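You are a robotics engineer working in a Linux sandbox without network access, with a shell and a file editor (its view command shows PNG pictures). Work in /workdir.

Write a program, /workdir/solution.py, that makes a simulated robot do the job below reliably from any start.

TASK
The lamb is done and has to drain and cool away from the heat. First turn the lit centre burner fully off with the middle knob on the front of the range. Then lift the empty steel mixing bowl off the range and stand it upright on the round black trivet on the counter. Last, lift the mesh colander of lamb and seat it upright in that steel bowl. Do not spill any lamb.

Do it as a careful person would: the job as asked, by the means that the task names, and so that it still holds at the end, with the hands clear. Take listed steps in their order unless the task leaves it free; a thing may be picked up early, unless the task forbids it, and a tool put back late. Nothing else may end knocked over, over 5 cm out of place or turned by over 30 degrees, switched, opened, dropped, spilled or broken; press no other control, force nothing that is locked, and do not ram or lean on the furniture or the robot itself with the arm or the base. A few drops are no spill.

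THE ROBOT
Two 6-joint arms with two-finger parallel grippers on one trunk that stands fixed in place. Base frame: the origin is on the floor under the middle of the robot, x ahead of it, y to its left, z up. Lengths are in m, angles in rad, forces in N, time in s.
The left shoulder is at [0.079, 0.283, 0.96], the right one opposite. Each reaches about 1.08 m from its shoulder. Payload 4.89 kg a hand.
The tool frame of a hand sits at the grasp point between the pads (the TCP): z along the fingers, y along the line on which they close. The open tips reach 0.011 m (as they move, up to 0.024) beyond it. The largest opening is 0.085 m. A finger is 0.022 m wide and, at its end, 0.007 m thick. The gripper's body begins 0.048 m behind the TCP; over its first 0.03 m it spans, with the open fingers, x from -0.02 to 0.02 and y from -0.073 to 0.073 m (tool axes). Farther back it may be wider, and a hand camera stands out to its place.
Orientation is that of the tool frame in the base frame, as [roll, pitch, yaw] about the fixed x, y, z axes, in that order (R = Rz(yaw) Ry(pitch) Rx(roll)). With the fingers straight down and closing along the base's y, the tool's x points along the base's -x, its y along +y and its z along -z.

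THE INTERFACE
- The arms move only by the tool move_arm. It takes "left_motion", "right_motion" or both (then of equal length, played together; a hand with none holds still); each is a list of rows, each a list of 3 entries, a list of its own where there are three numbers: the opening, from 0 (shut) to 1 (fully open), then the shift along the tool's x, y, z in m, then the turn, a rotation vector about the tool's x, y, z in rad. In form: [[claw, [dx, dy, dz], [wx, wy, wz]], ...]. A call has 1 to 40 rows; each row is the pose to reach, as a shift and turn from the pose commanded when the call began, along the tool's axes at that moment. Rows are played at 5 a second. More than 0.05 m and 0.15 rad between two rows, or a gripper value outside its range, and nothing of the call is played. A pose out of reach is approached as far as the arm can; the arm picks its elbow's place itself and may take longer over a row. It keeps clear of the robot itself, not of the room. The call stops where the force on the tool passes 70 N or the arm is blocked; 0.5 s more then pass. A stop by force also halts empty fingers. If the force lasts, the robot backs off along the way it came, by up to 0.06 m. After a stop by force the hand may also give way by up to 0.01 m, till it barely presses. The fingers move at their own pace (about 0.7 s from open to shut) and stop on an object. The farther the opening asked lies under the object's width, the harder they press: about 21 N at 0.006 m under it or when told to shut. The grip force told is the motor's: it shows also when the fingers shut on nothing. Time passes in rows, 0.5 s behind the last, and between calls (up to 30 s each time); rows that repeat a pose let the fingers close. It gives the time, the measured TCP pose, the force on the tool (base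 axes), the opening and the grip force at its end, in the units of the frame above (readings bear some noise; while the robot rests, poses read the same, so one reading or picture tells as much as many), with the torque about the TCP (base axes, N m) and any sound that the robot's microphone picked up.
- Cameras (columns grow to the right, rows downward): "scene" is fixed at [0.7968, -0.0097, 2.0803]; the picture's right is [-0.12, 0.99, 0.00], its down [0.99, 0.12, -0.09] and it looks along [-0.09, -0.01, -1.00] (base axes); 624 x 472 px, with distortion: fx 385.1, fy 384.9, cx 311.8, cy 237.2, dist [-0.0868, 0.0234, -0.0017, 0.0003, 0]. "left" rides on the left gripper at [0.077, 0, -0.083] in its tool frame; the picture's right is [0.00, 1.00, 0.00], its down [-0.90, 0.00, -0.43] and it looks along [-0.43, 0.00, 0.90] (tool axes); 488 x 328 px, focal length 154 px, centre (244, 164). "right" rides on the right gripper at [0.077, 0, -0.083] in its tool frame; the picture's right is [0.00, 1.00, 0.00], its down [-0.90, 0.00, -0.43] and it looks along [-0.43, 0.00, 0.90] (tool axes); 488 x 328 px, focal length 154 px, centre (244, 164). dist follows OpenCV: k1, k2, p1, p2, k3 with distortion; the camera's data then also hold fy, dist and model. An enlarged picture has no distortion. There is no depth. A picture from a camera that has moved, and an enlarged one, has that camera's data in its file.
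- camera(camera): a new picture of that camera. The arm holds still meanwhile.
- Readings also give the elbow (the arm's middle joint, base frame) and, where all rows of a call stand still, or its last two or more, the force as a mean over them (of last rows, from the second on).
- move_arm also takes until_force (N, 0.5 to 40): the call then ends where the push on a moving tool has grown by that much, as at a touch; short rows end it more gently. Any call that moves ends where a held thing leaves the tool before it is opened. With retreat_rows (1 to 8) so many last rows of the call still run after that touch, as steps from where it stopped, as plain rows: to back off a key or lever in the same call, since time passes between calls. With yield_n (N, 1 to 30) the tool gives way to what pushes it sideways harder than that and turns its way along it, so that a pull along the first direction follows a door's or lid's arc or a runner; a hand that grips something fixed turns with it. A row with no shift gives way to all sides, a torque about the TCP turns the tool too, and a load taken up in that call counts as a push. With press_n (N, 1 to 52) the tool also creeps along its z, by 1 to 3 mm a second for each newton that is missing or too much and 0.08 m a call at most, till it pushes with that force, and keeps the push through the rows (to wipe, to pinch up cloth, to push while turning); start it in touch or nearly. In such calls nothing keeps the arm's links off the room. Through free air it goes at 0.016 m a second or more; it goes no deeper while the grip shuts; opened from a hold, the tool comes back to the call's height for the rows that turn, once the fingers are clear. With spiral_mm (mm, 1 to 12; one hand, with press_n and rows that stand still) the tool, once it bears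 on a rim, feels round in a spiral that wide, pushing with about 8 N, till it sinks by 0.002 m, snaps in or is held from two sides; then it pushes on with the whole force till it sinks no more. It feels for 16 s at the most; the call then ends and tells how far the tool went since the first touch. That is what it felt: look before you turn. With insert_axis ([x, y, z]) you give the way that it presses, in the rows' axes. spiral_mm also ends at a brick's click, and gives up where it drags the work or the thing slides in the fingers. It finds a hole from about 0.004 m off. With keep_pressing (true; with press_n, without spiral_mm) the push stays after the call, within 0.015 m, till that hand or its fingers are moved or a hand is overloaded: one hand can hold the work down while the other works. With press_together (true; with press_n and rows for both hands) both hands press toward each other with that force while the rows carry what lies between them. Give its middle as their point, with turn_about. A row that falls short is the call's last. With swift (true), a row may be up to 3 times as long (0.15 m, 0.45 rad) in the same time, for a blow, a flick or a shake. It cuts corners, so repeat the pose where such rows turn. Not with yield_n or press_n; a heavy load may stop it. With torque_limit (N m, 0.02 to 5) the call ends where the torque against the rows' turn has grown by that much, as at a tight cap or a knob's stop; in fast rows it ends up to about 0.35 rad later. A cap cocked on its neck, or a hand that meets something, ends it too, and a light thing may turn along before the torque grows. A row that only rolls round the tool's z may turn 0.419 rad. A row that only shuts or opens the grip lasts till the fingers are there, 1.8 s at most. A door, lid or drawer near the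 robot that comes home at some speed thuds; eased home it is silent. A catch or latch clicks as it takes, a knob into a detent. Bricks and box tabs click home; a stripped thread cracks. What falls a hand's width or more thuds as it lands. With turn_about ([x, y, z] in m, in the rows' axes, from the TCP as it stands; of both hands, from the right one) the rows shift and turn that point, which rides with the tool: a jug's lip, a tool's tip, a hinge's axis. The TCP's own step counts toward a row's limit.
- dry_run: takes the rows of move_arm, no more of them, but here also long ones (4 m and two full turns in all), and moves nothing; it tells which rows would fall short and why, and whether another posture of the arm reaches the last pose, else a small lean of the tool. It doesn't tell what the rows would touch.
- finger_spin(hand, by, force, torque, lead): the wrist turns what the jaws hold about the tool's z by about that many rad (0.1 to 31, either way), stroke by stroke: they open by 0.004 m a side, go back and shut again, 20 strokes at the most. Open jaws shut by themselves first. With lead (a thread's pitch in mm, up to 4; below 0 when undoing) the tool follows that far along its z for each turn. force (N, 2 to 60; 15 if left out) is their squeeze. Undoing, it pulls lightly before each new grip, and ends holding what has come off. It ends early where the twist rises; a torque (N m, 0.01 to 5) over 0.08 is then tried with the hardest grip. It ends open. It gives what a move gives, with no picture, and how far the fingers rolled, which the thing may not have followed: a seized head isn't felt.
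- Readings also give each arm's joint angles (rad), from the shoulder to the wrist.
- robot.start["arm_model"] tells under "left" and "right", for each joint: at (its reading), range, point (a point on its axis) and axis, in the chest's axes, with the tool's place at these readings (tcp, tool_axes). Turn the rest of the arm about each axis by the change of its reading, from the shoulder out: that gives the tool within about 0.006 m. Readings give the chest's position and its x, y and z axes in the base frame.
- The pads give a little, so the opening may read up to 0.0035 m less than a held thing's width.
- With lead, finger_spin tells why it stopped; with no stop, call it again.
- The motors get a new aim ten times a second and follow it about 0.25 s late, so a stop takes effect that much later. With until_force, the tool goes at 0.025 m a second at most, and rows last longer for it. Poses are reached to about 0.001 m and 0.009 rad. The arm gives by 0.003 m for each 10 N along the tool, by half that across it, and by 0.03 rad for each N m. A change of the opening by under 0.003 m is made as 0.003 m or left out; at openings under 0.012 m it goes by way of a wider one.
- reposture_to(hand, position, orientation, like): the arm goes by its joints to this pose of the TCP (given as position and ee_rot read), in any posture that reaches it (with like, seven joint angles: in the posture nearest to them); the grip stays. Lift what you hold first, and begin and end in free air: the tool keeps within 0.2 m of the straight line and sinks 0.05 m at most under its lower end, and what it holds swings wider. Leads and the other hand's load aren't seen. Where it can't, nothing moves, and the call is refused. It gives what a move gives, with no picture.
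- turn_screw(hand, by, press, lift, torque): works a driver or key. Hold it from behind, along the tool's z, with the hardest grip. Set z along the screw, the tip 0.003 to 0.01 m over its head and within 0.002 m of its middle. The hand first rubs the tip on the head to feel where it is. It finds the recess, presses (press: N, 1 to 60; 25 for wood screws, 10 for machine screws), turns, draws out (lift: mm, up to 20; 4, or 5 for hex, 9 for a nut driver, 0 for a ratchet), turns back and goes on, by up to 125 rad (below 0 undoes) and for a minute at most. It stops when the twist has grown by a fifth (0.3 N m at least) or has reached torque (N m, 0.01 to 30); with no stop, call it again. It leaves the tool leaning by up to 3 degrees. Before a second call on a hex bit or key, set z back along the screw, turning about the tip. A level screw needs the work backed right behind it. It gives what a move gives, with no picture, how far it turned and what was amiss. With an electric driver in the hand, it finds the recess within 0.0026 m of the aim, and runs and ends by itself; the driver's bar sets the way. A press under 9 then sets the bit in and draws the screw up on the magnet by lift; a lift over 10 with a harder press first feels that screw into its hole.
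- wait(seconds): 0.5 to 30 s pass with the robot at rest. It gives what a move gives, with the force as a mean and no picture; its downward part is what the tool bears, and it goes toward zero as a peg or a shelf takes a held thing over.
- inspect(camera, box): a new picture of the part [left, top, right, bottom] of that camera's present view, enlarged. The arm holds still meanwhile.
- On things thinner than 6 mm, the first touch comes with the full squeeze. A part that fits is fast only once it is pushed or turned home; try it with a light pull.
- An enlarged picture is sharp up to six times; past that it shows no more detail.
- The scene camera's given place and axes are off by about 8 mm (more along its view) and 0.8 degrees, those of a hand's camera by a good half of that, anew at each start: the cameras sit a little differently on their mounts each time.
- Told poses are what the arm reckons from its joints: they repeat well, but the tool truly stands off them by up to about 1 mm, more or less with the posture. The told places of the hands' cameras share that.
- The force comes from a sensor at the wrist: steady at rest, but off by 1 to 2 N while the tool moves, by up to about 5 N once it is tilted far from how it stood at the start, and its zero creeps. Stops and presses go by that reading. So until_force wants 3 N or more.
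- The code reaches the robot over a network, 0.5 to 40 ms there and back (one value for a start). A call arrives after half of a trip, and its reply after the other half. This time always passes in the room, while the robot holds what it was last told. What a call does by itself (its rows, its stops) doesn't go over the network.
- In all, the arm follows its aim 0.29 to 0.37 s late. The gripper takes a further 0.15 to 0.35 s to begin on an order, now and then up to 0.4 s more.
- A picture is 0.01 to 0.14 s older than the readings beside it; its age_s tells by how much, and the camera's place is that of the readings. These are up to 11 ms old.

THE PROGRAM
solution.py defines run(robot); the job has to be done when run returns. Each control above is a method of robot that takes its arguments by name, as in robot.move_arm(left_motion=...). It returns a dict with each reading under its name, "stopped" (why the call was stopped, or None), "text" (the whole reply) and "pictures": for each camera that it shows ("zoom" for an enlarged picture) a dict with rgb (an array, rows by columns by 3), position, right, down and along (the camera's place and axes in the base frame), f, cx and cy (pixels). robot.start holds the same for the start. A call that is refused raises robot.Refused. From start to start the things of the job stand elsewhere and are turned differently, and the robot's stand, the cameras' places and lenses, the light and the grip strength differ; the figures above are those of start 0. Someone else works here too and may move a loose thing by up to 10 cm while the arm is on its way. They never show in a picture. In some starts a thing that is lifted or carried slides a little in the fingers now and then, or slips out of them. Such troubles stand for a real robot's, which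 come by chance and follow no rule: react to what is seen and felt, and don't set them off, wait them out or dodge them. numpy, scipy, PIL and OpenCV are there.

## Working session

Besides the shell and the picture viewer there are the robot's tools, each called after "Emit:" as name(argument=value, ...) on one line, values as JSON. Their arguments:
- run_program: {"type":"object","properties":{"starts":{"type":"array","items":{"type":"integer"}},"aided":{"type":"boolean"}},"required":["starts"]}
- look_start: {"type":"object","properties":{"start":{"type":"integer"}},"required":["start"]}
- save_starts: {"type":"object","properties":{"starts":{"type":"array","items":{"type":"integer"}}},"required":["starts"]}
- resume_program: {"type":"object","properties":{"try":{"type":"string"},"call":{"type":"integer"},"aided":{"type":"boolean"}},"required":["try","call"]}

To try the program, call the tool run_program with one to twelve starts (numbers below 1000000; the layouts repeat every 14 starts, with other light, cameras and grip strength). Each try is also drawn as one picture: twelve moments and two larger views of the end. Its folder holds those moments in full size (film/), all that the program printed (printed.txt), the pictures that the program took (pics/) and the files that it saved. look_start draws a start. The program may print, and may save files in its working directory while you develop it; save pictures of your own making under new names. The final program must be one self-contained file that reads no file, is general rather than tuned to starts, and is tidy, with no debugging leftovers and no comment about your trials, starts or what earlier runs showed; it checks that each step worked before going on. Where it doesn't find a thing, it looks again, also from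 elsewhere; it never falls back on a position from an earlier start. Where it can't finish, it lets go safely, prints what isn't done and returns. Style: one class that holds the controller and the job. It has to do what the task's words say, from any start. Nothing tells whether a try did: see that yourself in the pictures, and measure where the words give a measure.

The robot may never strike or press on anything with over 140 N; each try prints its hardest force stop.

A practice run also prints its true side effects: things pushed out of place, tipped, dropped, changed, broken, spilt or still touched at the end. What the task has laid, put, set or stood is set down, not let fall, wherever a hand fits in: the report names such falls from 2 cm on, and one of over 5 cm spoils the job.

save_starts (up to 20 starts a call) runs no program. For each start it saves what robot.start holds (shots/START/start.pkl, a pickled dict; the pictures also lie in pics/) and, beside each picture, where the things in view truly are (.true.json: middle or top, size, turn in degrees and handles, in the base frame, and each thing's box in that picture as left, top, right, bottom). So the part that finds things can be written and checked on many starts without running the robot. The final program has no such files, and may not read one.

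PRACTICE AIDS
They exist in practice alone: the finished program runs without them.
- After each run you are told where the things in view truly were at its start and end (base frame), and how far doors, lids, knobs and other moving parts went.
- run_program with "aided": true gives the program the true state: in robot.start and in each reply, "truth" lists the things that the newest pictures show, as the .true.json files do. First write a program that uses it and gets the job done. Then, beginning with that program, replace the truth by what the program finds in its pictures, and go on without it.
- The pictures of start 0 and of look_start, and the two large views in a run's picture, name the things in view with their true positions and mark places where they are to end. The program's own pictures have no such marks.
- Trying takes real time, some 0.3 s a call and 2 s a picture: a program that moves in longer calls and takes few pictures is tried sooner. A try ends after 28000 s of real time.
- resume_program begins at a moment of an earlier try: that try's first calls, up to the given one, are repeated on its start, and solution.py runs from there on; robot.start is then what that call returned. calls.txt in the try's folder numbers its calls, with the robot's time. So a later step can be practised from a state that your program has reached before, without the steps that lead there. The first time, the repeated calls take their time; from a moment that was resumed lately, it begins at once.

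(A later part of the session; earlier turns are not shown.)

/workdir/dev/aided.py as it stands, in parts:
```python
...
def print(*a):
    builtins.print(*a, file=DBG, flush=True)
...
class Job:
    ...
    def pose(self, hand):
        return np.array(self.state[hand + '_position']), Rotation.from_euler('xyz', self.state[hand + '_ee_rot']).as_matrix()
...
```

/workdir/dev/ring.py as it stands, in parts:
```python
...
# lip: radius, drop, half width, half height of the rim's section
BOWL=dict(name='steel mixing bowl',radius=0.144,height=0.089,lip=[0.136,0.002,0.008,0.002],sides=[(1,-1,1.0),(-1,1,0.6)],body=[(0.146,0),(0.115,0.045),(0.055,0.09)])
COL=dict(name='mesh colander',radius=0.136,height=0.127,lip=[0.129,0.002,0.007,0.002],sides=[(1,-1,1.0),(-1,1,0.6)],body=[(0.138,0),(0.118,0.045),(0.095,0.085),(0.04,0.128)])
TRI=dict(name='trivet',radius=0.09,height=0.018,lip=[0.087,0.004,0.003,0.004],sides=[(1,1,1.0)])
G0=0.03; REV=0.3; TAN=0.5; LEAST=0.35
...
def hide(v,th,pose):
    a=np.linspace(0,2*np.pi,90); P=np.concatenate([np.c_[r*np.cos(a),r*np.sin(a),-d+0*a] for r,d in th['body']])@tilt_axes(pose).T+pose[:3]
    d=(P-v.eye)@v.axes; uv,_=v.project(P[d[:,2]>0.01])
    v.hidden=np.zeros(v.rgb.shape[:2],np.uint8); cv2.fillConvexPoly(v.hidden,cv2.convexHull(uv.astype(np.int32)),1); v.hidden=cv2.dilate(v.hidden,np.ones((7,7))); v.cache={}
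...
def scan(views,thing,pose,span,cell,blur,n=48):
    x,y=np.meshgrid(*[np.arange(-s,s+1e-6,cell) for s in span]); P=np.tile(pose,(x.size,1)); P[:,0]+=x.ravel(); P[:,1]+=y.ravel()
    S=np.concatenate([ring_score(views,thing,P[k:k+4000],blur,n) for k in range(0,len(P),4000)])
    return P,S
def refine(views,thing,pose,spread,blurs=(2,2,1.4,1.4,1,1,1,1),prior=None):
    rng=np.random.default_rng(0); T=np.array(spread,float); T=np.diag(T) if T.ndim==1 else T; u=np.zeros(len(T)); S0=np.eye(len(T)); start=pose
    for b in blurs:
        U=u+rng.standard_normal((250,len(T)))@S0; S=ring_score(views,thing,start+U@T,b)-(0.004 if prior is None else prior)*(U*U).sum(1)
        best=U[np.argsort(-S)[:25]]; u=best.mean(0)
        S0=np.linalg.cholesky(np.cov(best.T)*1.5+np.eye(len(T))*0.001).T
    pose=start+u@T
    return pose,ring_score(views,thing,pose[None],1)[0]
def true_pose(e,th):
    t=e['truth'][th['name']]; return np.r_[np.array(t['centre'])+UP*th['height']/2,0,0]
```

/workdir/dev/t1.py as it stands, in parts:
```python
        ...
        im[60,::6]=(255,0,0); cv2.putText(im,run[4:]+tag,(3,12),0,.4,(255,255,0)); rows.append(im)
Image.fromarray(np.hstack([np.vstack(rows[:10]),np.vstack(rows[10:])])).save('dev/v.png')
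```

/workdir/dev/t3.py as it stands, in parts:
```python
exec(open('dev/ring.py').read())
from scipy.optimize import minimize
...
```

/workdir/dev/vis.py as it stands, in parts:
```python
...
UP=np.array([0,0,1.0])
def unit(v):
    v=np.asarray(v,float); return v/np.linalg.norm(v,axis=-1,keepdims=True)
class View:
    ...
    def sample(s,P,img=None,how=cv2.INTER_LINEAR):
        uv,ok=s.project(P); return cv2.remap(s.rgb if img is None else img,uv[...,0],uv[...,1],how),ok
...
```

```bash
cd /workdir && sed -i 's/lip=\[0.136,0.002,0.008,0.002\]/lip=[0.1373,0.001,0.0059,0.0025]/; s/lip=\[0.129,0.002,0.007,0.002\]/lip=[0.1307,0.002,0.0052,0.002]/; s/lip=\[0.087,0.004,0.003,0.004\]/lip=[0.0877,0.006,0.0022,0.0056]/' dev/ring.py && cat > dev/scenes.py <<'EOF'
import pickle,glob,json
out=[]
for k in range(14):
    s=pickle.load(open('shots/%d/start.pkl'%k,'rb')); T={t['name']:t for t in json.load(open(glob.glob('shots/%d/pics/*scene.true.json'%k)[0]))['things']}
    out.append(dict(name='s%d'%k,pic=s['pictures']['scene'],truth=T))
for f in sorted(glob.glob('runs/0[01]*/log.pkl')):
    L=pickle.load(open(f,'rb'))
    if not isinstance(L,list): continue
    for e in L:
        if e['tag']=='scene1' and 'trivet' in e['truth']: out.append(dict(name=f[5:-8],pic=e['pic'],truth=e['truth']))
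pickle.dump(out,open('dev/scenes.pkl','wb')); print(len(out))
EOF
python dev/scenes.py; cat > dev/t4.py <<'EOF'
exec(open('dev/ring.py').read())
S=pickle.load(open('dev/scenes.pkl','rb'))
def inside(v,th,p):
    a,r=np.meshgrid(np.linspace(0,6.28,60),np.sqrt(np.linspace(0.01,1,14))*0.8*th['radius'])
    P=p[:3]+np.stack([r*np.cos(a),r*np.sin(a),0*a],-1); img=v.rgb.astype(np.float32)
    L=np.log(img.mean(2)+20); rough=abs(cv2.GaussianBlur(L,(0,0),0.8)-cv2.GaussianBlur(L,(0,0),2))
    c,ok=v.sample(P,cv2.GaussianBlur(img,(0,0),1)); g,_=v.sample(P,rough); c=c[ok]; 
    o,ok2=v.sample(p[:3]+np.stack([np.cos(a),np.sin(a),0*a],-1)*th['radius']*1.2,img); o=o[ok2]
    return np.array([np.median(g[ok])*100,(c[:,0]>1.25*c[:,1]+5).mean()*100,np.median(c.mean(1)),np.median((o[:,1]-o[:,0])/(o.mean(1)+10))*100])
np.set_printoptions(precision=1)
for th,z in [(BOWL,1.034),(COL,1.072),(TRI,0.938)]:
  print(th['name'])
  for e in S[:14]+S[22:]:
    v=View(e['pic']); T=true_pose(e,th); t0=time.time()
    P,s=scan([v],th,np.array([0.6,-0.1,z,0,0]),(.55,.9),.008,1.4,36); txt=''
    for k in range(3):
        p=P[s.argmax()]; s[np.linalg.norm(P[:,:2]-p[:2],axis=1)<0.1]=-9
        p,sc=refine([v],th,p,[.005,.005,.012,0,0],(1.4,1,1,1))
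        d=(p-T)[:3]*1e3; txt+=' | %s %.2f %s'%(('OK%s'%d.round().astype(int)) if np.linalg.norm(d[:2])<50 else '--',sc,inside(v,th,p))
    print(e['name'][-9:],txt.replace('  ',' ').replace('  ',' '))
  print(time.time()-t0)
EOF
python dev/t4.py
```

```text
39
steel mixing bowl
s0  | OK[-2 4 -2] 0.96 [ 0.7 0. 79.1 -8.2] | -- 0.66 [ 6.7 17.7 112. -5.3] | -- 0.41 [ 1. 0. 215.2 7.8]
s1  | OK[ 12 -10 4] 0.91 [ 1.3 0. 81.3 -4.8] | -- 0.76 [ 4.9 16. 135.6 -4. ] | -- 0.33 [ 4. 0. 107.6 -7. ]
s2  | OK[ 13 -10 10] 0.96 [ 0.6 0. 87.2 -3.5] | -- 0.65 [ 5. 15.5 136.2 0. ] | -- 0.40 [ 1.1 26.1 112.2 -3.7]
s3  | OK[ 4 -1 -6] 0.96 [ 1.3 0. 85.5 -3.4] | -- 0.65 [ 4.7 55. 121. -6.9] | -- 0.60 [ 5.5 14.5 132.7 -0.9]
s4  | OK[ -8 5 -17] 0.91 [ 0.9 0. 83. -5. ] | -- 0.46 [ 5.9 13.6 144.4 -1.9] | -- 0.35 [ 1.4 28.5 101.9 -8.1]
s5  | OK[ 6 -3 -14] 0.95 [ 1.6 0. 81.4 -8.6] | -- 0.71 [ 4.5 18.3 122.1 -5. ] | -- 0.53 [ 4.4 57.5 109.4 -12. ]
s6  | OK[ -3 -1 -17] 0.89 [ 1.6 0. 87.2 -7. ] | -- 0.87 [ 4.6 17.6 140.5 -5.7] | -- 0.47 [ 4.4 53.2 131.3 -7.8]
s7  | OK[-21 11 5] 0.96 [ 1.1 0. 83.5 -4.9] | -- 0.66 [ 4.5 15.5 131.6 -0.3] | -- 0.47 [ 0.4 0. 227.1 10.4]
s8  | OK[ 8 8 -10] 0.95 [ 1.3 0. 85.8 -7.4] | -- 0.78 [ 4.6 17.3 136.1 -6.2] | -- 0.47 [ 4.8 55.8 124.9 -10.5]
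s9  | OK[-17 29 -23] 0.95 [ 0.8 0. 70.4 -5.6] | -- 0.66 [ 5.3 16.8 111.6 -1.5] | -- 0.42 [ 0.4 0. 193.4 10.3]
s10  | OK[ 0 -1 -3] 0.91 [ 1.4 0. 81.8 -1.9] | -- 0.54 [ 4. 11.5 142.8 1.2] | -- 0.26 [ 0.3 0. 233. 4.8]
s11  | OK[-4 16 3] 0.95 [ 1.2 0. 81.1 -9. ] | -- 0.70 [ 4.9 18.2 131.3 -5. ] | -- 0.42 [ 1.3 35.4 116.5 -8.5]
s12  | OK[ -4 2 -10] 0.85 [ 1.4 0. 85.7 -4.9] | -- 0.71 [ 4.7 13.3 121.9 -2.5] | -- 0.48 [ 6. 56.3 94.5 -9. ]
s13  | OK[-3 1 0] 0.96 [ 1.2 0. 86.5 -1.3] | -- 0.68 [ 5.9 13.1 129.8 3.2] | -- 0.38 [ 1.3 0. 189.8 14.3]
08_start7  | OK[-21 11 6] 0.96 [ 1.1 0. 86.2 -3.8] | -- 0.65 [ 4.5 15.5 133.1 -0.6] | -- 0.47 [ 0.4 0. 227.5 10.3]
start1000  | OK[20 -8 1] 0.95 [ 1.1 0. 91.3 -6.2] | -- 0.69 [ 5.4 15.2 127.8 -3.4] | -- 0.49 [ 5.6 54.4 97.3 -9.5]
tart10009  | OK[-20 -11 -14] 0.95 [ 2. 0. 78.1 -3.8] | -- 0.59 [ 0.5 0. 206.9 11.1] | -- 0.56 [ 5.7 53.6 109. -8.5]
start2001  | OK[ 3 8 -15] 0.95 [ 1.1 0. 89.8 -2.7] | -- 0.70 [ 5.4 12.6 131.6 -0.6] | -- 0.52 [ 5.5 47.7 108.8 -5.4]
start3002  | OK[ 7 -2 -12] 0.93 [ 1.1 0. 84.9 -5.2] | -- 0.71 [ 5.2 13.8 131.6 0.2] | -- 0.38 [ 0.6 0. 207.3 10.3]
start4003  | OK[ -5 -13 -11] 0.96 [ 1.8 0. 83.7 -4.5] | -- 0.50 [ 5.5 56.9 97.9 -7.1] | -- 0.48 [ 4.5 12.3 132.5 -0.1]
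start5004  | OK[-15 8 -10] 0.94 [ 1.4 0. 72.9 0.9] | -- 0.62 [ 0.4 0. 187.9 15. ] | -- 0.55 [ 5.5 42.9 98.1 -2.8]
start6005  | OK[ -6 -26 -19] 0.95 [ 1.9 0. 83.4 -4.9] | -- 0.56 [ 5.2 54.6 111.8 -8.4] | -- 0.45 [ 5.5 12.6 125.5 -1.5]
start7006  | OK[19 4 -4] 0.94 [ 1.3 0. 89.2 -1.4] | -- 0.72 [ 4.6 10. 124.9 -0.1] | -- 0.48 [ 5.1 46.3 98.9 -4.7]
start8007  | OK[-11 5 -5] 0.95 [ 1.1 0. 89.4 1. ] | -- 0.68 [ 5.6 11. 139.7 5.2] | -- 0.36 [ 0.5 0. 211.7 15.5]
start9008  | OK[-13 3 -3] 0.96 [ 1.4 0. 100.3 -10.9] | -- 0.54 [ 7.4 61.7 117.5 -15.3] | -- 0.60 [ 5.5 16.1 152.7 -3.7]
start4003  | OK[ -5 -13 -11] 0.96 [ 1.8 0. 83.7 -4.5] | -- 0.50 [ 5.5 56.9 97.9 -7.1] | -- 0.48 [ 4.5 12.3 132.5 -0.1]
start5004  | OK[-15 8 -10] 0.94 [ 1.4 0. 72.9 0.6] | -- 0.62 [ 0.4 0. 187.9 15. ] | -- 0.54 [ 5.4 42.9 97.9 -2.8]
1_start22  | OK[-3 -2 4] 0.92 [ 1. 0. 84.6 -8.9] | -- 0.67 [ 5.2 17.6 128.3 -3. ] | -- 0.37 [ 0.7 0. 189.2 7.6]
1_start25  | OK[ 10 3 -19] 0.95 [ 1.1 0. 76.7 -9. ] | -- 0.67 [ 4.7 16.3 112.2 -4.2] | -- 0.54 [ 5.4 57.4 95.6 -11.7]
1_start31  | OK[-10 10 -10] 0.94 [ 1. 0. 85.9 -6.9] | -- 0.44 [ 4.6 54.2 121.2 -8.4] | -- 0.56 [ 5.6 14.9 143. -2. ]
1_start37  | OK[ 24 -19 -13] 0.96 [ 1.5 0. 94.4 -2.5] | -- 0.63 [ 4.7 14. 135.3 0.1] | -- 0.60 [ 4.3 52. 119.3 -6.7]
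0.42342162132263184
mesh colander
s0  | -- 0.96 [ 0.7 0. 79.3 -8.5] | OK[2 5 0] 0.68 [ 6.7 17.4 112.1 -5.8] | -- 0.42 [ 1. 0. 217.2 7.6]
s1  | -- 0.90 [ 1.3 0. 81.5 -4.7] | OK[ 15 -10 2] 0.76 [ 5.1 16. 135.6 -3.5] | -- 0.37 [ 1. 0. 179.4 -0.7]
s2  | -- 0.96 [ 0.6 0. 87.6 -3.4] | OK[17 -6 -1] 0.66 [ 5. 15.8 136.2 -0.5] | -- 0.41 [ 1. 26.1 111.5 -5.2]
s3  | -- 0.96 [ 1.3 0. 86.3 -3.3] | -- 0.67 [ 4.6 55.8 121.1 -8.1] | OK[ 9 -1 -7] 0.64 [ 5.4 14.5 132.6 -1. ]
s4  | -- 0.92 [ 0.9 0. 83.1 -5.4] | OK[ -7 2 -18] 0.53 [ 5.7 14.2 144.6 -1.7] | -- 0.35 [ 1.5 29.3 102.5 -8.4]
s5  | -- 0.95 [ 1.6 0. 81.6 -7.8] | OK[ 9 -6 -17] 0.73 [ 4.5 18.5 122.3 -5. ] | -- 0.63 [ 4.3 60.5 110. -13.3]
s6  | -- 0.89 [ 1.5 0. 87.5 -6.6] | OK[ -3 -4 -20] 0.87 [ 4.5 18. 140.3 -5.5] | -- 0.60 [ 4.4 57.7 127.6 -10.9]
s7  | -- 0.96 [ 1.1 0. 83.9 -4.7] | OK[-26 11 12] 0.67 [ 4.5 15.8 132.2 0.2] | -- 0.51 [ 0.4 0. 227.4 9.8]
s8  | -- 0.95 [ 1.4 0. 85.9 -7.8] | OK[ 4 7 -12] 0.81 [ 4.5 17.4 136. -6.7] | -- 0.57 [ 4.6 60.5 121.7 -12.4]
s9  | -- 0.96 [ 0.7 0. 70.6 -5.2] | OK[-14 26 -8] 0.69 [ 5.2 16.7 111.3 -0.5] | -- 0.41 [ 0.9 0. 174.2 11.3]
s10  | -- 0.91 [ 1.4 0. 82.2 -1.7] | OK[ 2 -1 0] 0.55 [ 3.9 11.8 143.6 1.1] | -- 0.27 [ 0.2 0. 229.5 3.5]
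s11  | -- 0.95 [ 1.3 0. 81.4 -9.1] | OK[-5 16 7] 0.71 [ 4.7 18.7 132.8 -5.7] | -- 0.40 [ 0.6 0. 204.5 6.3]
s12  | -- 0.85 [ 1.4 0. 86.2 -5.3] | OK[ 0 -1 -6] 0.74 [ 4.7 13.3 121.9 -1.7] | -- 0.50 [ 5.8 56.7 91.8 -9.7]
s13  | -- 0.96 [ 1.2 0. 86.7 -1. ] | OK[-1 3 3] 0.70 [ 5.7 13.3 129.6 2.3] | -- 0.40 [ 1.5 0. 189.7 14.4]
08_start7  | -- 0.96 [ 1.1 0. 86.3 -4.1] | OK[-26 11 11] 0.66 [ 4.5 16.2 133.3 0. ] | -- 0.50 [ 0.4 0. 227.9 9.9]
start1000  | -- 0.94 [ 1.2 0. 92.2 -5.6] | OK[19 -6 -1] 0.73 [ 5.4 15.4 127. -3.6] | -- 0.49 [ 6.1 54.8 97.5 -10.1]
tart10009  | -- 0.96 [ 2. 0. 78.2 -4.6] | -- 0.58 [ 0.5 0. 207.9 10.9] | -- 0.56 [ 5.8 53.6 108.6 -8.7]
start2001  | -- 0.95 [ 1.2 0. 90.7 -3. ] | OK[ 5 5 -3] 0.72 [ 5.5 12.4 131.6 -0.2] | -- 0.52 [ 5.7 48.1 108.8 -5.4]
start3002  | -- 0.93 [ 1.1 0. 84.7 -5. ] | OK[ 6 -3 -11] 0.71 [ 5. 14.4 131.4 -0.1] | -- 0.37 [ 0.6 0. 208.8 10.2]
start4003  | -- 0.96 [ 1.8 0. 84.3 -4. ] | -- 0.51 [ 5.5 58.8 97.8 -7.9] | OK[-11 -20 -7] 0.51 [ 4.5 12. 134.2 0.2]
start5004  | -- 0.94 [ 1.4 0. 73.7 0.8] | -- 0.61 [ 0.4 0. 188.2 14.8] | OK[-11 11 -10] 0.62 [ 4.5 9.4 118.4 4.1]
start6005  | -- 0.96 [ 1.9 0. 84. -5. ] | -- 0.55 [ 5.2 55.5 112.2 -8.1] | -- 0.50 [ 0.5 0. 196.7 9.7]
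start7006  | -- 0.95 [ 1.3 0. 90.1 -1.7] | OK[15 6 -1] 0.74 [ 4.6 10.1 124.9 0.4] | -- 0.51 [ 5.7 50.6 97.1 -5.3]
start8007  | -- 0.95 [ 1.2 0. 89.3 1.1] | OK[-8 5 -2] 0.67 [ 5.7 12.4 139.6 5. ] | -- 0.40 [ 0.4 0. 213.9 15.8]
start9008  | -- 0.96 [ 1.4 0. 102.6 -10.8] | -- 0.56 [ 7. 63. 116.4 -16. ] | OK[-17 9 -3] 0.61 [ 5.4 16.3 152.9 -3.4]
start4003  | -- 0.96 [ 1.8 0. 84.2 -4. ] | -- 0.51 [ 5.5 58.6 97.9 -7.8] | OK[-11 -20 -7] 0.51 [ 4.5 12. 134.2 0.2]
start5004  | -- 0.94 [ 1.4 0. 73.7 0.7] | -- 0.61 [ 0.4 0. 188.1 14.8] | OK[-11 11 -10] 0.62 [ 4.5 9.4 118.3 4.1]
1_start22  | -- 0.92 [ 1. 0. 84.6 -8.6] | OK[0 1 2] 0.68 [ 5.5 17.7 128.8 -2.8] | -- 0.37 [ 0.7 0. 189.9 7.6]
1_start25  | -- 0.96 [ 1.1 0. 77.1 -9.6] | OK[ 12 -1 -13] 0.69 [ 4.5 16.2 111.8 -4.2] | -- 0.42 [ 2.3 0. 24.5 0.4]
1_start31  | -- 0.94 [ 1.1 0. 85.9 -6.7] | OK[ -5 9 -10] 0.59 [ 5.7 14.8 143.1 -2.3] | -- 0.47 [ 4.8 56.1 129.2 -8.2]
1_start37  | -- 0.96 [ 1.5 0. 94.7 -2.7] | -- 0.66 [ 4.3 52.7 118.7 -8.4] | OK[ 22 -24 -13] 0.64 [ 4.6 14.2 135.1 0.2]
0.43289613723754883
trivet
s0  | OK[-4 0 -3] 0.91 [ 5. 0. 73.3 7.6] | -- 0.69 [ 1.5 0. 28.6 -8.3] | -- 0.43 [ 1.8 0. 192. 7.3]
s1  | OK[ 9 -19 -1] 0.93 [ 2.1 0. 58. 10.4] | -- 0.55 [ 2.9 0. 30.8 -3.7] | -- 0.41 [ 2.9 0. 27.2 -5.2]
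s2  | OK[ 12 -15 5] 0.90 [ 3.4 0. 72.1 12.4] | -- 0.68 [ 1.3 0. 33. -3.1] | -- 0.49 [ 2.3 0. 96.4 2.3]
s3  | OK[ 2 -4 -9] 0.90 [ 3.4 0. 60. 10.2] | -- 0.53 [ 6.8 0. 42.7 -1.8] | -- 0.42 [ 2.2 0. 31. -6.6]
s4  | OK[ 4 11 6] 0.75 [ 7. 0. 61.1 7.9] | -- 0.48 [ 2.9 0. 33.3 -2.6] | -- 0.52 [ 3.1 0. 34. -4.3]
s5  | OK[ 9 -3 -9] 0.87 [ 2.4 0. 60.1 7.4] | -- 0.69 [ 2.6 0. 31.8 -7.3] | -- 0.47 [ 4.5 0. 51.1 -3.8]
s6  | OK[-4 5 -5] 0.90 [ 4.3 0. 64.9 9.7] | -- 0.46 [ 1.5 0. 25.5 -7.9] | -- 0.49 [ 4.5 0. 44. -4.9]
s7  | OK[-16 2 -3] 0.91 [ 4.9 0. 55.7 10.8] | -- 0.57 [ 2.2 0. 31.8 -2.9] | -- 0.43 [ 2.9 0. 27.5 -2.4]
s8  | OK[10 9 -2] 0.92 [ 2.8 0. 59. 7.8] | -- 0.72 [ 2.4 0. 34.6 -7.6] | -- 0.39 [ 1.7 0. 42.9 -2.1]
s9  | OK[-15 39 -15] 0.88 [ 8.3 0. 42.5 10.8] | -- 0.63 [ 1.4 0. 27.2 -3.4] | -- 0.48 [ 2.5 0. 30.8 -4.3]
s10  | OK[ 1 -6 -9] 0.90 [ 2.9 0. 69.9 12. ] | -- 0.69 [ 4.4 0. 32.8 -1.6] | -- 0.43 [ 2.9 0. 94.7 10.1]
s11  | OK[ 3 6 -8] 0.83 [ 4.3 0. 52.1 6.6] | -- 0.63 [ 2.4 0. 32.7 -9.1] | -- 0.48 [ 1.8 0. 40.5 2.1]
s12  | OK[-5 9 -1] 0.90 [ 4.2 0. 69. 8.4] | -- 0.52 [ 7.8 0. 25.7 -1.4] | -- 0.41 [ 8.6 0. 9.9 -5.1]
s13  | OK[-5 -4 -4] 0.90 [ 5.5 0. 74.3 14.3] | -- 0.67 [ 2.3 0. 33.1 0.4] | -- 0.45 [ 2. 0. 163.8 13.1]
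08_start7  | OK[-15 2 1] 0.89 [ 3.9 0. 51. 11.4] | -- 0.67 [ 2.3 0. 32.1 -2.8] | -- 0.41 [ 2.9 0. 23.9 4.4]
start1000  | OK[20 -9 7] 0.90 [ 4.6 0. 72.4 8.4] | -- 0.58 [ 4.9 0. 126.5 8.3] | -- 0.59 [ 1.6 0. 49.2 -4.9]
tart10009  | OK[-16 -15 -9] 0.91 [ 3.1 0. 64.5 10.2] | -- 0.53 [ 3.2 0. 29. -3.2] | -- 0.48 [ 3.3 0. 30.1 -5.2]
start2001  | OK[ 0 11 -8] 0.91 [ 4.6 0. 63.2 11.8] | -- 0.54 [ 2.5 0. 145.2 11.7] | -- 0.46 [ 0.4 0. 52.3 4.7]
start3002  | OK[ 8 -3 -2] 0.90 [ 3.5 0. 79.1 12.3] | -- 0.63 [ 2.3 0. 34.6 -1.4] | -- 0.47 [ 1.5 0. 25.4 -3.8]
start4003  | OK[ -3 -16 -4] 0.91 [ 3.7 0. 66.1 9. ] | -- 0.43 [ 1.3 0. 151.9 10.2] | -- 0.48 [ 0.7 0. 36.4 -7.3]
start5004  | OK[-15 6 -7] 0.90 [ 2.7 0. 64.7 14.2] | -- 0.59 [ 1.8 0. 25.6 1.4] | -- 0.40 [ 5.1 41.8 66.1 2.8]
start6005  | OK[-12 -24 -10] 0.89 [ 3.9 0. 65.1 9.3] | -- 0.53 [ 3.5 0. 31.9 -5.2] | -- 0.42 [ 5.9 47. 74.9 -2.1]
start7006  | OK[18 4 2] 0.89 [ 3.6 0. 72.5 12.1] | -- 0.65 [ 7.9 0. 104.3 12.6] | -- 0.59 [ 1.6 0. 48. -1.2]
start8007  | OK[-12 1 0] 0.91 [ 5.7 0. 74.2 15.7] | -- 0.68 [ 2.1 0. 35.7 3. ] | -- 0.47 [ 5.1 0. 19.9 1.9]
start9008  | OK[-12 -6 0] 0.91 [ 3. 0. 80.3 4.3] | -- 0.49 [ 1.1 0. 27.1 -13. ] | -- 0.47 [ 2.7 0. 160.1 5.9]
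start4003  | OK[ -3 -16 -4] 0.91 [ 3.7 0. 66.1 9. ] | -- 0.43 [ 1.4 0. 152. 10.2] | -- 0.48 [ 0.7 0. 36.4 -7.2]
start5004  | OK[-15 6 -7] 0.90 [ 2.7 0. 64.7 14.3] | -- 0.59 [ 1.8 0. 25.7 1.1] | -- 0.40 [ 5.1 41.8 66.1 2.7]
1_start22  | OK[ -6 -11 -3] 0.91 [ 2.9 0. 48.4 10.2] | -- 0.66 [ 2.2 0. 34.4 -5.1] | -- 0.39 [ 1. 0. 32.3 -7.9]
1_start25  | OK[ 11 3 -13] 0.85 [ 4.4 0. 40.5 7.3] | -- 0.51 [ 1.9 0. 20. -0.1] | -- 0.47 [ 1.9 0. 27.2 -0.7]
1_start31  | OK[-11 7 -10] 0.87 [ 2.3 0. 63.3 7.3] | -- 0.62 [ 2. 0. 33.4 -4.7] | -- 0.48 [ 3.1 0. 35.2 -6. ]
1_start37  | OK[ 25 -25 -7] 0.92 [ 4.8 0. 52. 12.4] | -- 0.64 [ 6.7 0. 149.8 12.3] | -- 0.52 [ 2.8 0. 57.8 3.1]
0.2880384922027588
```

```bash
cd /workdir && cat > dev/t5.py <<'EOF'
exec(open('dev/ring.py').read())
S=pickle.load(open('dev/scenes.pkl','rb')); ims=[]
for e in S:
    if any(k in e['name'] for k in ('10009','6005','4003','s4','s10','5004')) and '010' not in e['name']:
        v=View(e['pic']); T=true_pose(e,COL); x,y=np.meshgrid(np.arange(-.25,.25,.0015),np.arange(-.25,.25,.0015))
        im,ok=v.sample(T[:3]+np.stack([-y,-x,0*x],-1),how=cv2.INTER_CUBIC); cv2.putText(im,e['name'],(3,12),0,.4,(255,255,0)); ims.append(im)
Image.fromarray(np.hstack(ims)).save('dev/v.png')
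EOF
python dev/t5.py
```

```text
(no output)
```

View /workdir/dev/v.png

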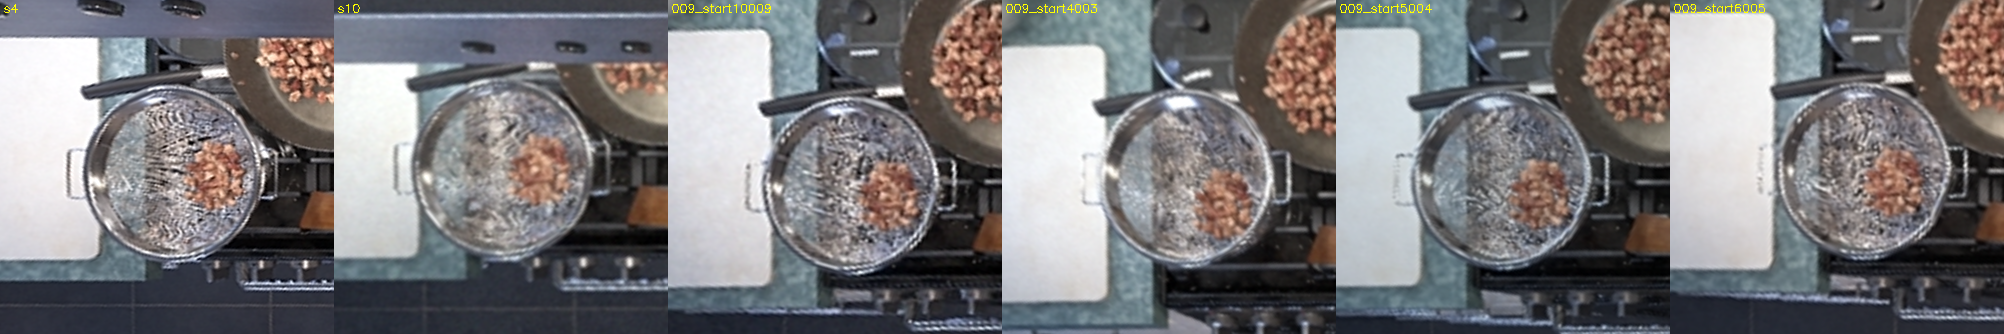

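```bash
cd /workdir && cat > dev/t6.py <<'EOF'
exec(open('dev/ring.py').read())
import glob
runs=['011_start22','011_start25','011_start31','011_start37']
rows=[]
for r in runs[:2]:
    L=pickle.load(open('runs/%s/log.pkl'%r,'rb')); M=pickle.load(open('runs/%s/mount.pkl'%r,'rb'))
    es=[e for e in L if e['tag'] in('knob0','knob-','knob+','knob_off')]; k=es[0]['truth']['centre burner knob']; K=np.array(k['pivot']); inw=-np.array(k['axis']); left=np.cross(UP,inw)
    ref=[e for e in L if e['tag']=='knobwide'][0]['pic']
    for d in (0,0.018,0.04) if r==runs[0] else (0.043,):
      ims=[]
      for e in es:
        p=e['pic']; v=View(p)
        # mount is given in the whole camera's axes
        st=e['state']; R=Rotation.from_euler('xyz',st['left_ee_rot']).as_matrix(); A=R@np.array([[0,1,0],[-.9,0,-.43],[-.43,0,.9]]).T; A=Rotation.from_matrix(A).as_matrix()
        if d==0: print(e['tag'],np.round(np.array(p['along'])@A,3),p['f'],p['cx'],p['cy'])
        m=M['left']; v.eye=v.eye+A@m[:3]; v.axes=Rotation.from_rotvec(A@m[3:]).as_matrix()@v.axes
        x,y=np.meshgrid(np.arange(-.05,.05,.00033),np.arange(-.05,.05,.00033))
        im,ok=v.sample(K-inw*d-x[...,None]*left-y[...,None]*UP)
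        for t in range(0,303,30): im[t+2,::4]=(0,255,0); im[::4,t+2]=(0,255,0)
        ims.append(im)
      rows.append(np.hstack(ims))
Image.fromarray(np.vstack(rows)).save('dev/v.png')
for e in pickle.load(open('dev/scenes.pkl','rb'))[:14]:
    T=e['truth']; k=T['centre burner knob']; inw=-unit(k['axis']); left=np.cross(UP,inw); a=np.degrees(np.arctan2(inw[1],inw[0]))
    print(e['name'],k['now'],'yaw %.1f'%a,'col yaw',T['mesh colander']['yaw']-a,[((np.array(T[n]['centre'])-k['pivot'])@np.c_[inw,left]*1000).round() for n in ('steel mixing bowl','mesh colander','trivet')],k['pivot'])
EOF
python dev/t6.py
```

```text
knob0 [0. 0. 1.] 628.3 244.0 220.9
knob- [ 0. -0.  1.] 628.3 244.0 220.9
knob+ [-0.  0.  1.] 628.3 244.0 220.9
knob_off [0. 0. 1.] 628.3 244.0 220.9
s0 90.0 yaw -0.0 col yaw -90.0 [array([ 159., -221.]), array([149., 229.]), array([   7., -610.])] [0.732, 0.2, 0.832]
s1 90.0 yaw -0.0 col yaw -90.0 [array([ 159., -221.]), array([149., 229.]), array([  37., -637.])] [0.782, 0.2, 0.832]
s2 90.0 yaw -0.0 col yaw -90.0 [array([ 159., -221.]), array([149., 229.]), array([  22., -582.])] [0.732, 0.2, 0.832]
s3 90.0 yaw -0.0 col yaw -90.0 [array([ 159., -221.]), array([149., 229.]), array([  -1., -636.])] [0.782, 0.2, 0.832]
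s4 90.0 yaw -0.0 col yaw -90.0 [array([ 159., -221.]), array([149., 229.]), array([ -21., -579.])] [0.732, 0.2, 0.832]
s5 90.0 yaw -0.0 col yaw -90.0 [array([ 159., -222.]), array([149., 229.]), array([  -2., -548.])] [0.732, 0.25, 0.832]
s6 90.0 yaw -0.0 col yaw -90.0 [array([ 159., -222.]), array([149., 229.]), array([  21., -519.])] [0.782, 0.2, 0.832]
s7 90.0 yaw -0.0 col yaw -90.0 [array([ 159., -222.]), array([149., 229.]), array([  15., -691.])] [0.782, 0.2, 0.832]
s8 90.0 yaw -0.0 col yaw -90.0 [array([ 159., -221.]), array([149., 229.]), array([  20., -609.])] [0.732, 0.15, 0.832]
s9 90.0 yaw -0.0 col yaw -90.0 [array([ 159., -221.]), array([149., 229.]), array([  37., -705.])] [0.732, 0.25, 0.832]
s10 90.0 yaw -0.0 col yaw -90.0 [array([ 159., -221.]), array([149., 229.]), array([  32., -743.])] [0.732, 0.15, 0.832]
s11 90.0 yaw -0.0 col yaw -90.0 [array([ 159., -222.]), array([149., 229.]), array([  -8., -665.])] [0.682, 0.2, 0.832]
s12 90.0 yaw -45.0 col yaw -90.0 [array([ 159., -221.]), array([149., 228.]), array([  33., -652.])] [0.659, -0.305, 0.832]
s13 90.0 yaw -0.0 col yaw -90.0 [array([ 159., -221.]), array([149., 229.]), array([   1., -662.])] [0.732, 0.25, 0.832]
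```

View /workdir/dev/v.png

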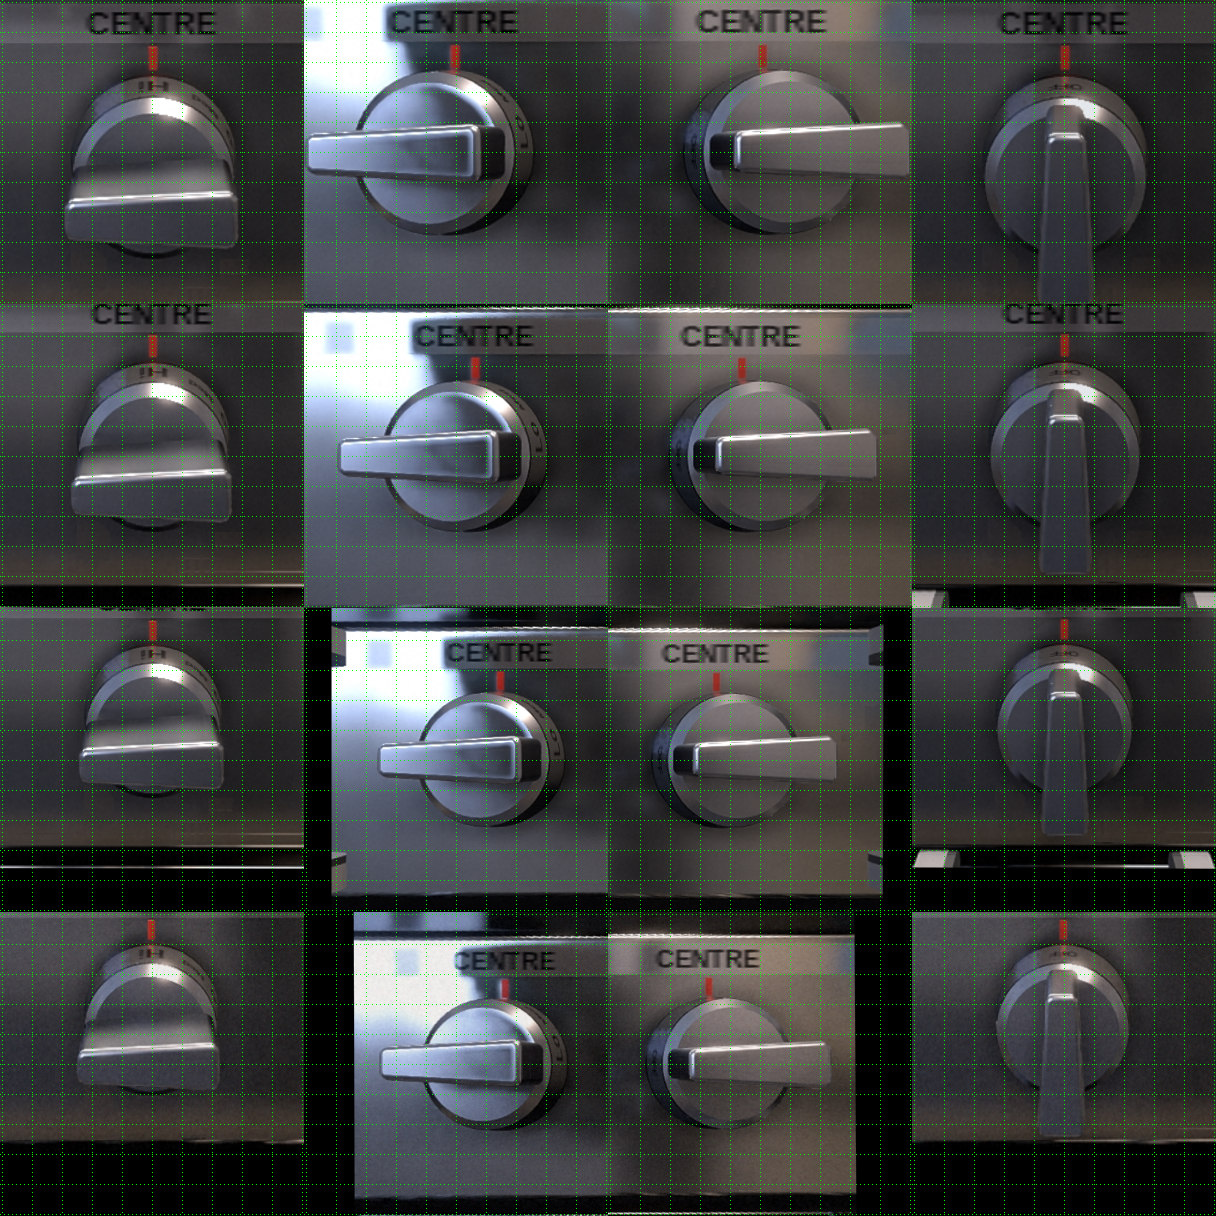

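```bash
cd /workdir
cat > dev/t7.py <<'EOF'
exec(open('dev/ring.py').read())
runs=['011_start22','011_start25','011_start31','011_start37']
D=[(pickle.load(open('runs/%s/log.pkl'%r,'rb')),pickle.load(open('runs/%s/mount.pkl'%r,'rb'))) for r in runs]
np.set_printoptions(precision=1)
def play(pose,p,R):
    o=unit((p-pose[:3])*[1,1,0]); t=np.cross(UP,o)
    return np.array([np.r_[t*0.008,0,0],np.r_[-UP*0.13,-o[:2]]*0.06,np.r_[0,0,0,t[:2]]*0.04,np.r_[R[:,2]*0.004,0,0],np.r_[o*0.0015,0,0]])
for tag,th in [('bowl_shut',BOWL),('bowl_lift2',BOWL),('bowl_hover2',BOWL),('bowl_low',BOWL),('col_shut',COL),('col_over',COL),('take_shut',COL),('col_hover2',COL),('col_low',COL)]:
  print(tag)
  for L,M in D:
    es=[e for e in L if e['tag']==tag]
    if not es: continue
    e=es[0]; h=e['cam']; v=View(e['pic'],M[h],e['state'][h+'_grip_width']); T=true_pose(e,th)
    p=np.array(e['state'][h+'_position']); R=Rotation.from_euler('xyz',e['state'][h+'_ee_rot']).as_matrix(); S=play(T,p,R); txt=''
    for u,k in [([0,0,0,0,0],1),([1,1,-1,1,0],1),([-1,4,1,1,0],1),([-1,4,1,1,0],2.5)]:
        q,s=refine([v],th,T+np.array(u)@S,S*k,(5,4,3,2,2,1.4,1,1,1),0.002)
        txt+=' | %s %s %.2f'%((q-T)[:3]*1e3,np.degrees(q[3:]),s)
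    print('  ',e['truth'][th['name']]['tilt'],txt)
    if 'hover' in tag or 'low' in tag:
        hide(v,th,T); tg=TRI if th is BOWL else BOWL; T2=true_pose(e,tg)
        P,Sc=scan([v],tg,T2+[.033,-.021,0,0,0],(.13,.13),.004,1.4,72); q=P[Sc.argmax()]; far=np.linalg.norm(P[:,:2]-T2[:2],axis=1)>0.03
        q,s=refine([v],tg,q,[.004,.004,0,0,0]); print('        target',(q-T2)[:2]*1e3,'%.2f  scan %.2f/%.2f'%(s,Sc.max(),Sc[far].max()))
EOF
python dev/t7.py
```

```text
bowl_shut
   1  | [-0.4  0.5  1.1] [-0.7  0.6] 0.83 | [1.3 0.2 0.3] [-1.   0.7] 0.83 | [  6.    8.1 -52.3] [18.9  2.7] 0.38 | [ 15.   13.6 -98.6] [30.9 10. ] 0.27
   1  | [-1.3  0.3  1.8] [-0.   0.8] 0.82 | [ 0.5 -0.4  1.1] [-0.3  0.7] 0.84 | [  3.4  -3.6 -51.5] [19.6  4. ] 0.38 | [  3.4 -17.1 -11.1] [5.5 1.7] 0.02
   1  | [-1.4 -0.6  1.5] [0.1 0.4] 0.85 | [-0.8 -0.6  1.3] [-0.1  0.4] 0.84 | [  5.6   6.4 -51.7] [19.1  2.3] 0.40 | [  14.   -43.5 -104.5] [34.2 19.8] 0.67
   1  | [-1.3  0.4  1.3] [0.2 0.7] 0.83 | [1.1 0.  0.1] [-0.3  0.8] 0.83 | [  6.5   5.8 -52.5] [19.4  2.5] 0.39 | [  10.3    4.7 -116.1] [39.4 13.8] 0.45
bowl_lift2
   1  | [ 0.4 -0.1  0.2] [-0.9  0.2] 0.74 | [ 1.4 -0.3 -0.1] [-1.   0.3] 0.74 | [  4.1   4.1 -49.3] [18.5  3.6] 0.36 | [  8.4 -61.3 -88.2] [33. 19.] 0.60
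   1  | [ 2.3  0.6 -2.1] [-1.   0.5] 0.72 | [ 2.7  0.4 -2.2] [-1.1  0.5] 0.73 | [  2.2  -8.  -49.5] [18.8  5.1] 0.36 | [  4.6 -12.8 -50.9] [17.7  8.6] 0.39
   1  | [ 0.1 -0.3 -0.7] [-0.7  0.9] 0.67 | [ 2.2 -0.3 -1.7] [-1.1  0.9] 0.71 | [  6.8   2.4 -52.1] [18.3  3.6] 0.38 | [ 16.6 -62.8 -96.1] [33.  20.8] 0.64
   1  | [ 0.6 -1.3 -0.3] [-0.2  0.6] 0.69 | [ 1.9 -0.7 -1. ] [-0.4  0.5] 0.72 | [  3.3   5.4 -49.1] [19.9  1.7] 0.37 | [  13.1  -48.2 -100.7] [34.5 19.2] 0.59
bowl_hover2
   1  | [ 1.  -3.5 -1.2] [-0.4  1.7] 0.49 | [ 1.  -2.9 -1.4] [-0.5  1.8] 0.49 | [  3.3  14.4 -54.9] [22.   2.7] 0.37 | [ 13.5  23.  -67.2] [20.   4.8] 0.41
        target [1.9 0.2] 0.83  scan 0.77/0.45
   1  | [ 0.8 -3.7 -0.9] [-0.8  0.9] 0.71 | [ 1.1 -4.  -1. ] [-0.8  0.9] 0.71 | [  1.7  -3.1 -64.2] [ 21.5 -14.4] 0.25 | [ 51.6  59.5 -95.4] [ 36.  -20.5] 0.28
        target [ 1.2 -1. ] 0.90  scan 0.79/0.42
   1  | [ 3.4  0.6 -0.6] [-1.4  0.1] 0.51 | [ 3.9  0.4 -0.8] [-1.5  0.1] 0.51 | [  3.9   8.  -55.7] [22.1  4. ] 0.37 | [  0.5 -62.2 -83.3] [33.3 19.6] 0.68
        target [1.  0.1] 0.81  scan 0.82/0.39
   1  | [ 1.4 -1.1 -1.2] [-0.3  0.4] 0.44 | [ 1.6 -4.8 -2.5] [0.3 2. ] 0.47 | [  1.1 -13.3 -62.4] [26.2  0.9] 0.38 | [ -2.6  97.2 -63.3] [27.8  3.9] 0.62
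        target [ 1.5 -1.5] 0.85  scan 0.79/0.35
bowl_low
   1  | [-0.2 -7.6  2.6] [-0.6 -0.1] 0.62 | [-0.1 -6.7  2.5] [-0.7 -0.2] 0.64 | [  5.3  15.  -56.6] [21.5  2.7] 0.37 | [  11.8   31.2 -106. ] [36.5  9.7] 0.42
        target [-5.8 -5.1] 0.49  scan 0.55/0.53
   1  | [ 1.  -1.6 -0.3] [-0.6  1. ] 0.76 | [ 1.  -2.1 -0.4] [-0.6  1. ] 0.76 | [ -6.1  -8.6 -63.8] [ 21.2 -15.7] 0.33 | [  2.8  -9.4 -74.5] [ 23.7 -11.5] 0.26
        target [ 1.5 -0.7] 0.58  scan 0.52/0.41
   1  | [-0.2 -1.5  0.7] [-0.9  0.7] 0.72 | [ 0.9 -1.7  0.4] [-1.   0.7] 0.73 | [  4.6  10.4 -57.1] [22.   3.5] 0.38 | [ -1.6 -71.8 -80.6] [33.3 19.4] 0.68
        target [-22.2  -7.5] 0.47  scan 0.55/0.39
   1  | [ 0.  -3.7  1.9] [-0.1  0.5] 0.69 | [-0.6 -1.1  1.5] [-0.3  0.7] 0.70 | [  1.6  -6.8 -60.6] [25.8  2.4] 0.37 | [  1.  -51.6 -87.1] [35.2 17.5] 0.55
        target [ -1.  -18.2] 0.49  scan 0.55/0.51
col_shut
   1  | [ 1.5 -2.4 -0.9] [-0.5 -0.2] 0.81 | [ 1.6 -2.4 -0.8] [-0.4 -0.2] 0.81 | [ 1.1 -2.1 -0.7] [-0.3 -0.3] 0.80 | [ 4.9  1.2 -2.6] [-0.5  0.9] 0.68
   1  | [ 2.  -1.6 -0.8] [-0.3  0.2] 0.76 | [ 3.4 -2.4 -1.6] [-0.5  0.4] 0.78 | [1.2 1.9 0.2] [0.2 0.3] 0.66 | [ 8.4  1.9 -2.6] [-0.2  1.3] 0.65
   0  | [ 2.  -1.  -0.8] [-0.4  0.1] 0.77 | [ 2.4 -1.4 -1.2] [-0.6  0.2] 0.81 | [ 3.6 -0.5 -1.4] [-0.4  0.3] 0.78 | [ 7.3  1.2 -2.7] [-0.5  1.1] 0.71
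   0  | [0.8 1.3 1. ] [ 0.1 -0.1] 0.81 | [ 3.9  3.2 -0.8] [-0.4  0.7] 0.68 | [ 4.2  1.7 -1.1] [-0.4  0.5] 0.72 | [  44.6   42.2 -116.8] [ 23.9 -38.8] 0.52
col_over
   0  | [ 2.9  0.1 -0.1] [-0.6  0.9] 0.53 | [ 2.2 -1.3 -0.7] [-1.  1.] 0.49 | [  4.    4.2 -12.4] [ 2. -6.] 0.10 | [12.5  1.  -4.6] [-1.3  2.3] 0.39
   2  | [ 0.5 -0.7 -0.3] [1.3 0.6] 0.53 | [ 3.1 -1.1 -2.2] [0.6 0.9] 0.46 | [  6.2  -0.3 -14.3] [-0.4 -5.3] 0.33 | [ 10.3  -1.  -10.9] [-1.1 -1.6] 0.33
   1  | [-1.2 -0.3  0.2] [-0.2  0.7] 0.56 | [ 1.4 -0.4 -1. ] [-0.5  1. ] 0.51 | [  3.    1.2 -24. ] [ 4.8 -7.3] 0.29 | [10.3  0.3 -3.1] [-0.7  1.5] 0.40
   0  | [ 1.9 -0.5 -0.2] [-0.9  0.9] 0.48 | [ 3.1 -3.4 -5.1] [-0.3  0.8] 0.36 | [ -2.3  -5.6 -27.1] [ 7.3 -5.8] 0.28 | [  27.4   28.2 -112.3] [ 20.9 -40.3] 0.50
take_shut
   1  | [0.2 2.5 1.9] [-0.4  0.1] 0.75 | [-0.1  2.4  1.9] [-0.4  0.2] 0.74 | [-1.7  2.   4.4] [-0.4  1.5] 0.58 | [ -29.9   42.1 -125.5] [31.1 33.5] 0.39
   1  | [-2.  -1.4  3.1] [0.2 0.1] 0.79 | [-0.5 -1.   2.2] [ 0.  -0.2] 0.78 | [ -4.5   6.4 -14.7] [5.5 2.2] 0.14 | [ 1.7 -0.1  2.5] [ 0.4 -0.3] 0.68
   1  | [0.4 2.1 0.9] [-0.9  0. ] 0.76 | [ 3.6  3.  -0.1] [-1.3 -0. ] 0.81 | [ -4.2   6.5 -13.4] [4.7 3.6] 0.22 | [ -12.8   18.7 -115.6] [25.4 36.3] 0.37
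   1  | [ 1.4 -1.2  2.8] [-0.2  0.3] 0.78 | [-0.  -1.3  3. ] [-0.2  0.4] 0.75 | [2.6 0.2 2. ] [-0.4  0. ] 0.76 | [ -28.3   43.9 -132.6] [31.1 34.7] 0.45
col_hover2
   0  | [ 0.1 -2.8  3.3] [ 0.2 -1.2] 0.49 | [ 1.5 -2.5  2.4] [-0.1 -1.2] 0.50 | [  3.7  17.3 -16.2] [3.1 0.5] 0.35 | [ 8.1  5.7 -9.6] [0.4 0.4] 0.04
        target [6.5 1.4] 0.60  scan 0.62/0.33
   1  | [ 2.3 -4.1  2.2] [-0.8 -1.2] 0.38 | [ 1.6 -0.2  0.7] [-1.  -0.1] 0.22 | [ -0.8  22.  -30.6] [12.5 -3.9] 0.22 | [ 12.1  32.5 -64.8] [18.8 -2.5] 0.19
        target [-1.3  2. ] 0.71  scan 0.66/0.28
   1  | [ 4.1 -3.4  0.6] [-1.  -0.4] 0.34 | [ 3.   0.9 -0.5] [-1.1  0.3] 0.31 | [ 1.2  3.6 -3.8] [0.9 0.2] 0.02 | [ 5.4  2.7 -5.2] [-0.6  0.5] 0.19
        target [-0.6  1.5] 0.74  scan 0.70/0.31
   0  | [ 1.2 -4.1  0.4] [-0.4  0.4] 0.31 | [ 0.6 -1.2 -6.4] [2.2 1.2] 0.08 | [  4.3  16.3 -16.5] [2.9 0.5] 0.32 | [ 7.1  2.1 -9.8] [1.9 0.5] 0.07
        target [ 0.7 -0. ] 0.71  scan 0.67/0.35
col_low
   0  | [ 3.  -4.2  1.3] [-0.5 -0.9] 0.60 | [ 0.2 -4.4  2.8] [ 0.2 -0.9] 0.56 | [  7.7  16.5 -36.5] [10.4  1.3] 0.46 | [  1.5  10.1 -18.3] [4.5 0.9] 0.15
        target [0.3 1.3] 0.47  scan 0.38/0.16
   1  | [-1.  -1.3  3.2] [ 0.1 -1. ] 0.68 | [-0.  -2.5  2.8] [ 0.  -1.2] 0.65 | [  1.2  14.8 -26.9] [10.7 -2.8] 0.39 | [  6.9  14.6 -38.5] [9.4 2.1] 0.36
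        target [-0.1  1.7] 0.28  scan 0.27/0.16
   1  | [ 2.5 -3.   0.4] [-0.5 -0.6] 0.45 | [ 3.2 -3.6  0.3] [-0.7 -0.6] 0.46 | [  3.2  20.6 -34.1] [10.9  0.7] 0.44 | [  7.3  22.8 -38.1] [9.8 1.5] 0.42
        target [ 0.8 -0.1] 0.31  scan 0.26/0.14
   0  | [ 2.5 -6.2  0.8] [-0.2 -1.1] 0.55 | [ 2.5 -5.  -0.9] [-0.7  0.7] 0.33 | [  2.5   3.4 -30.4] [12.2  3.2] 0.36 | [  6.6   9.8 -33.5] [10.5  1.3] 0.20
        target [ 0.7 -1.8] 0.31  scan 0.28/0.14
```

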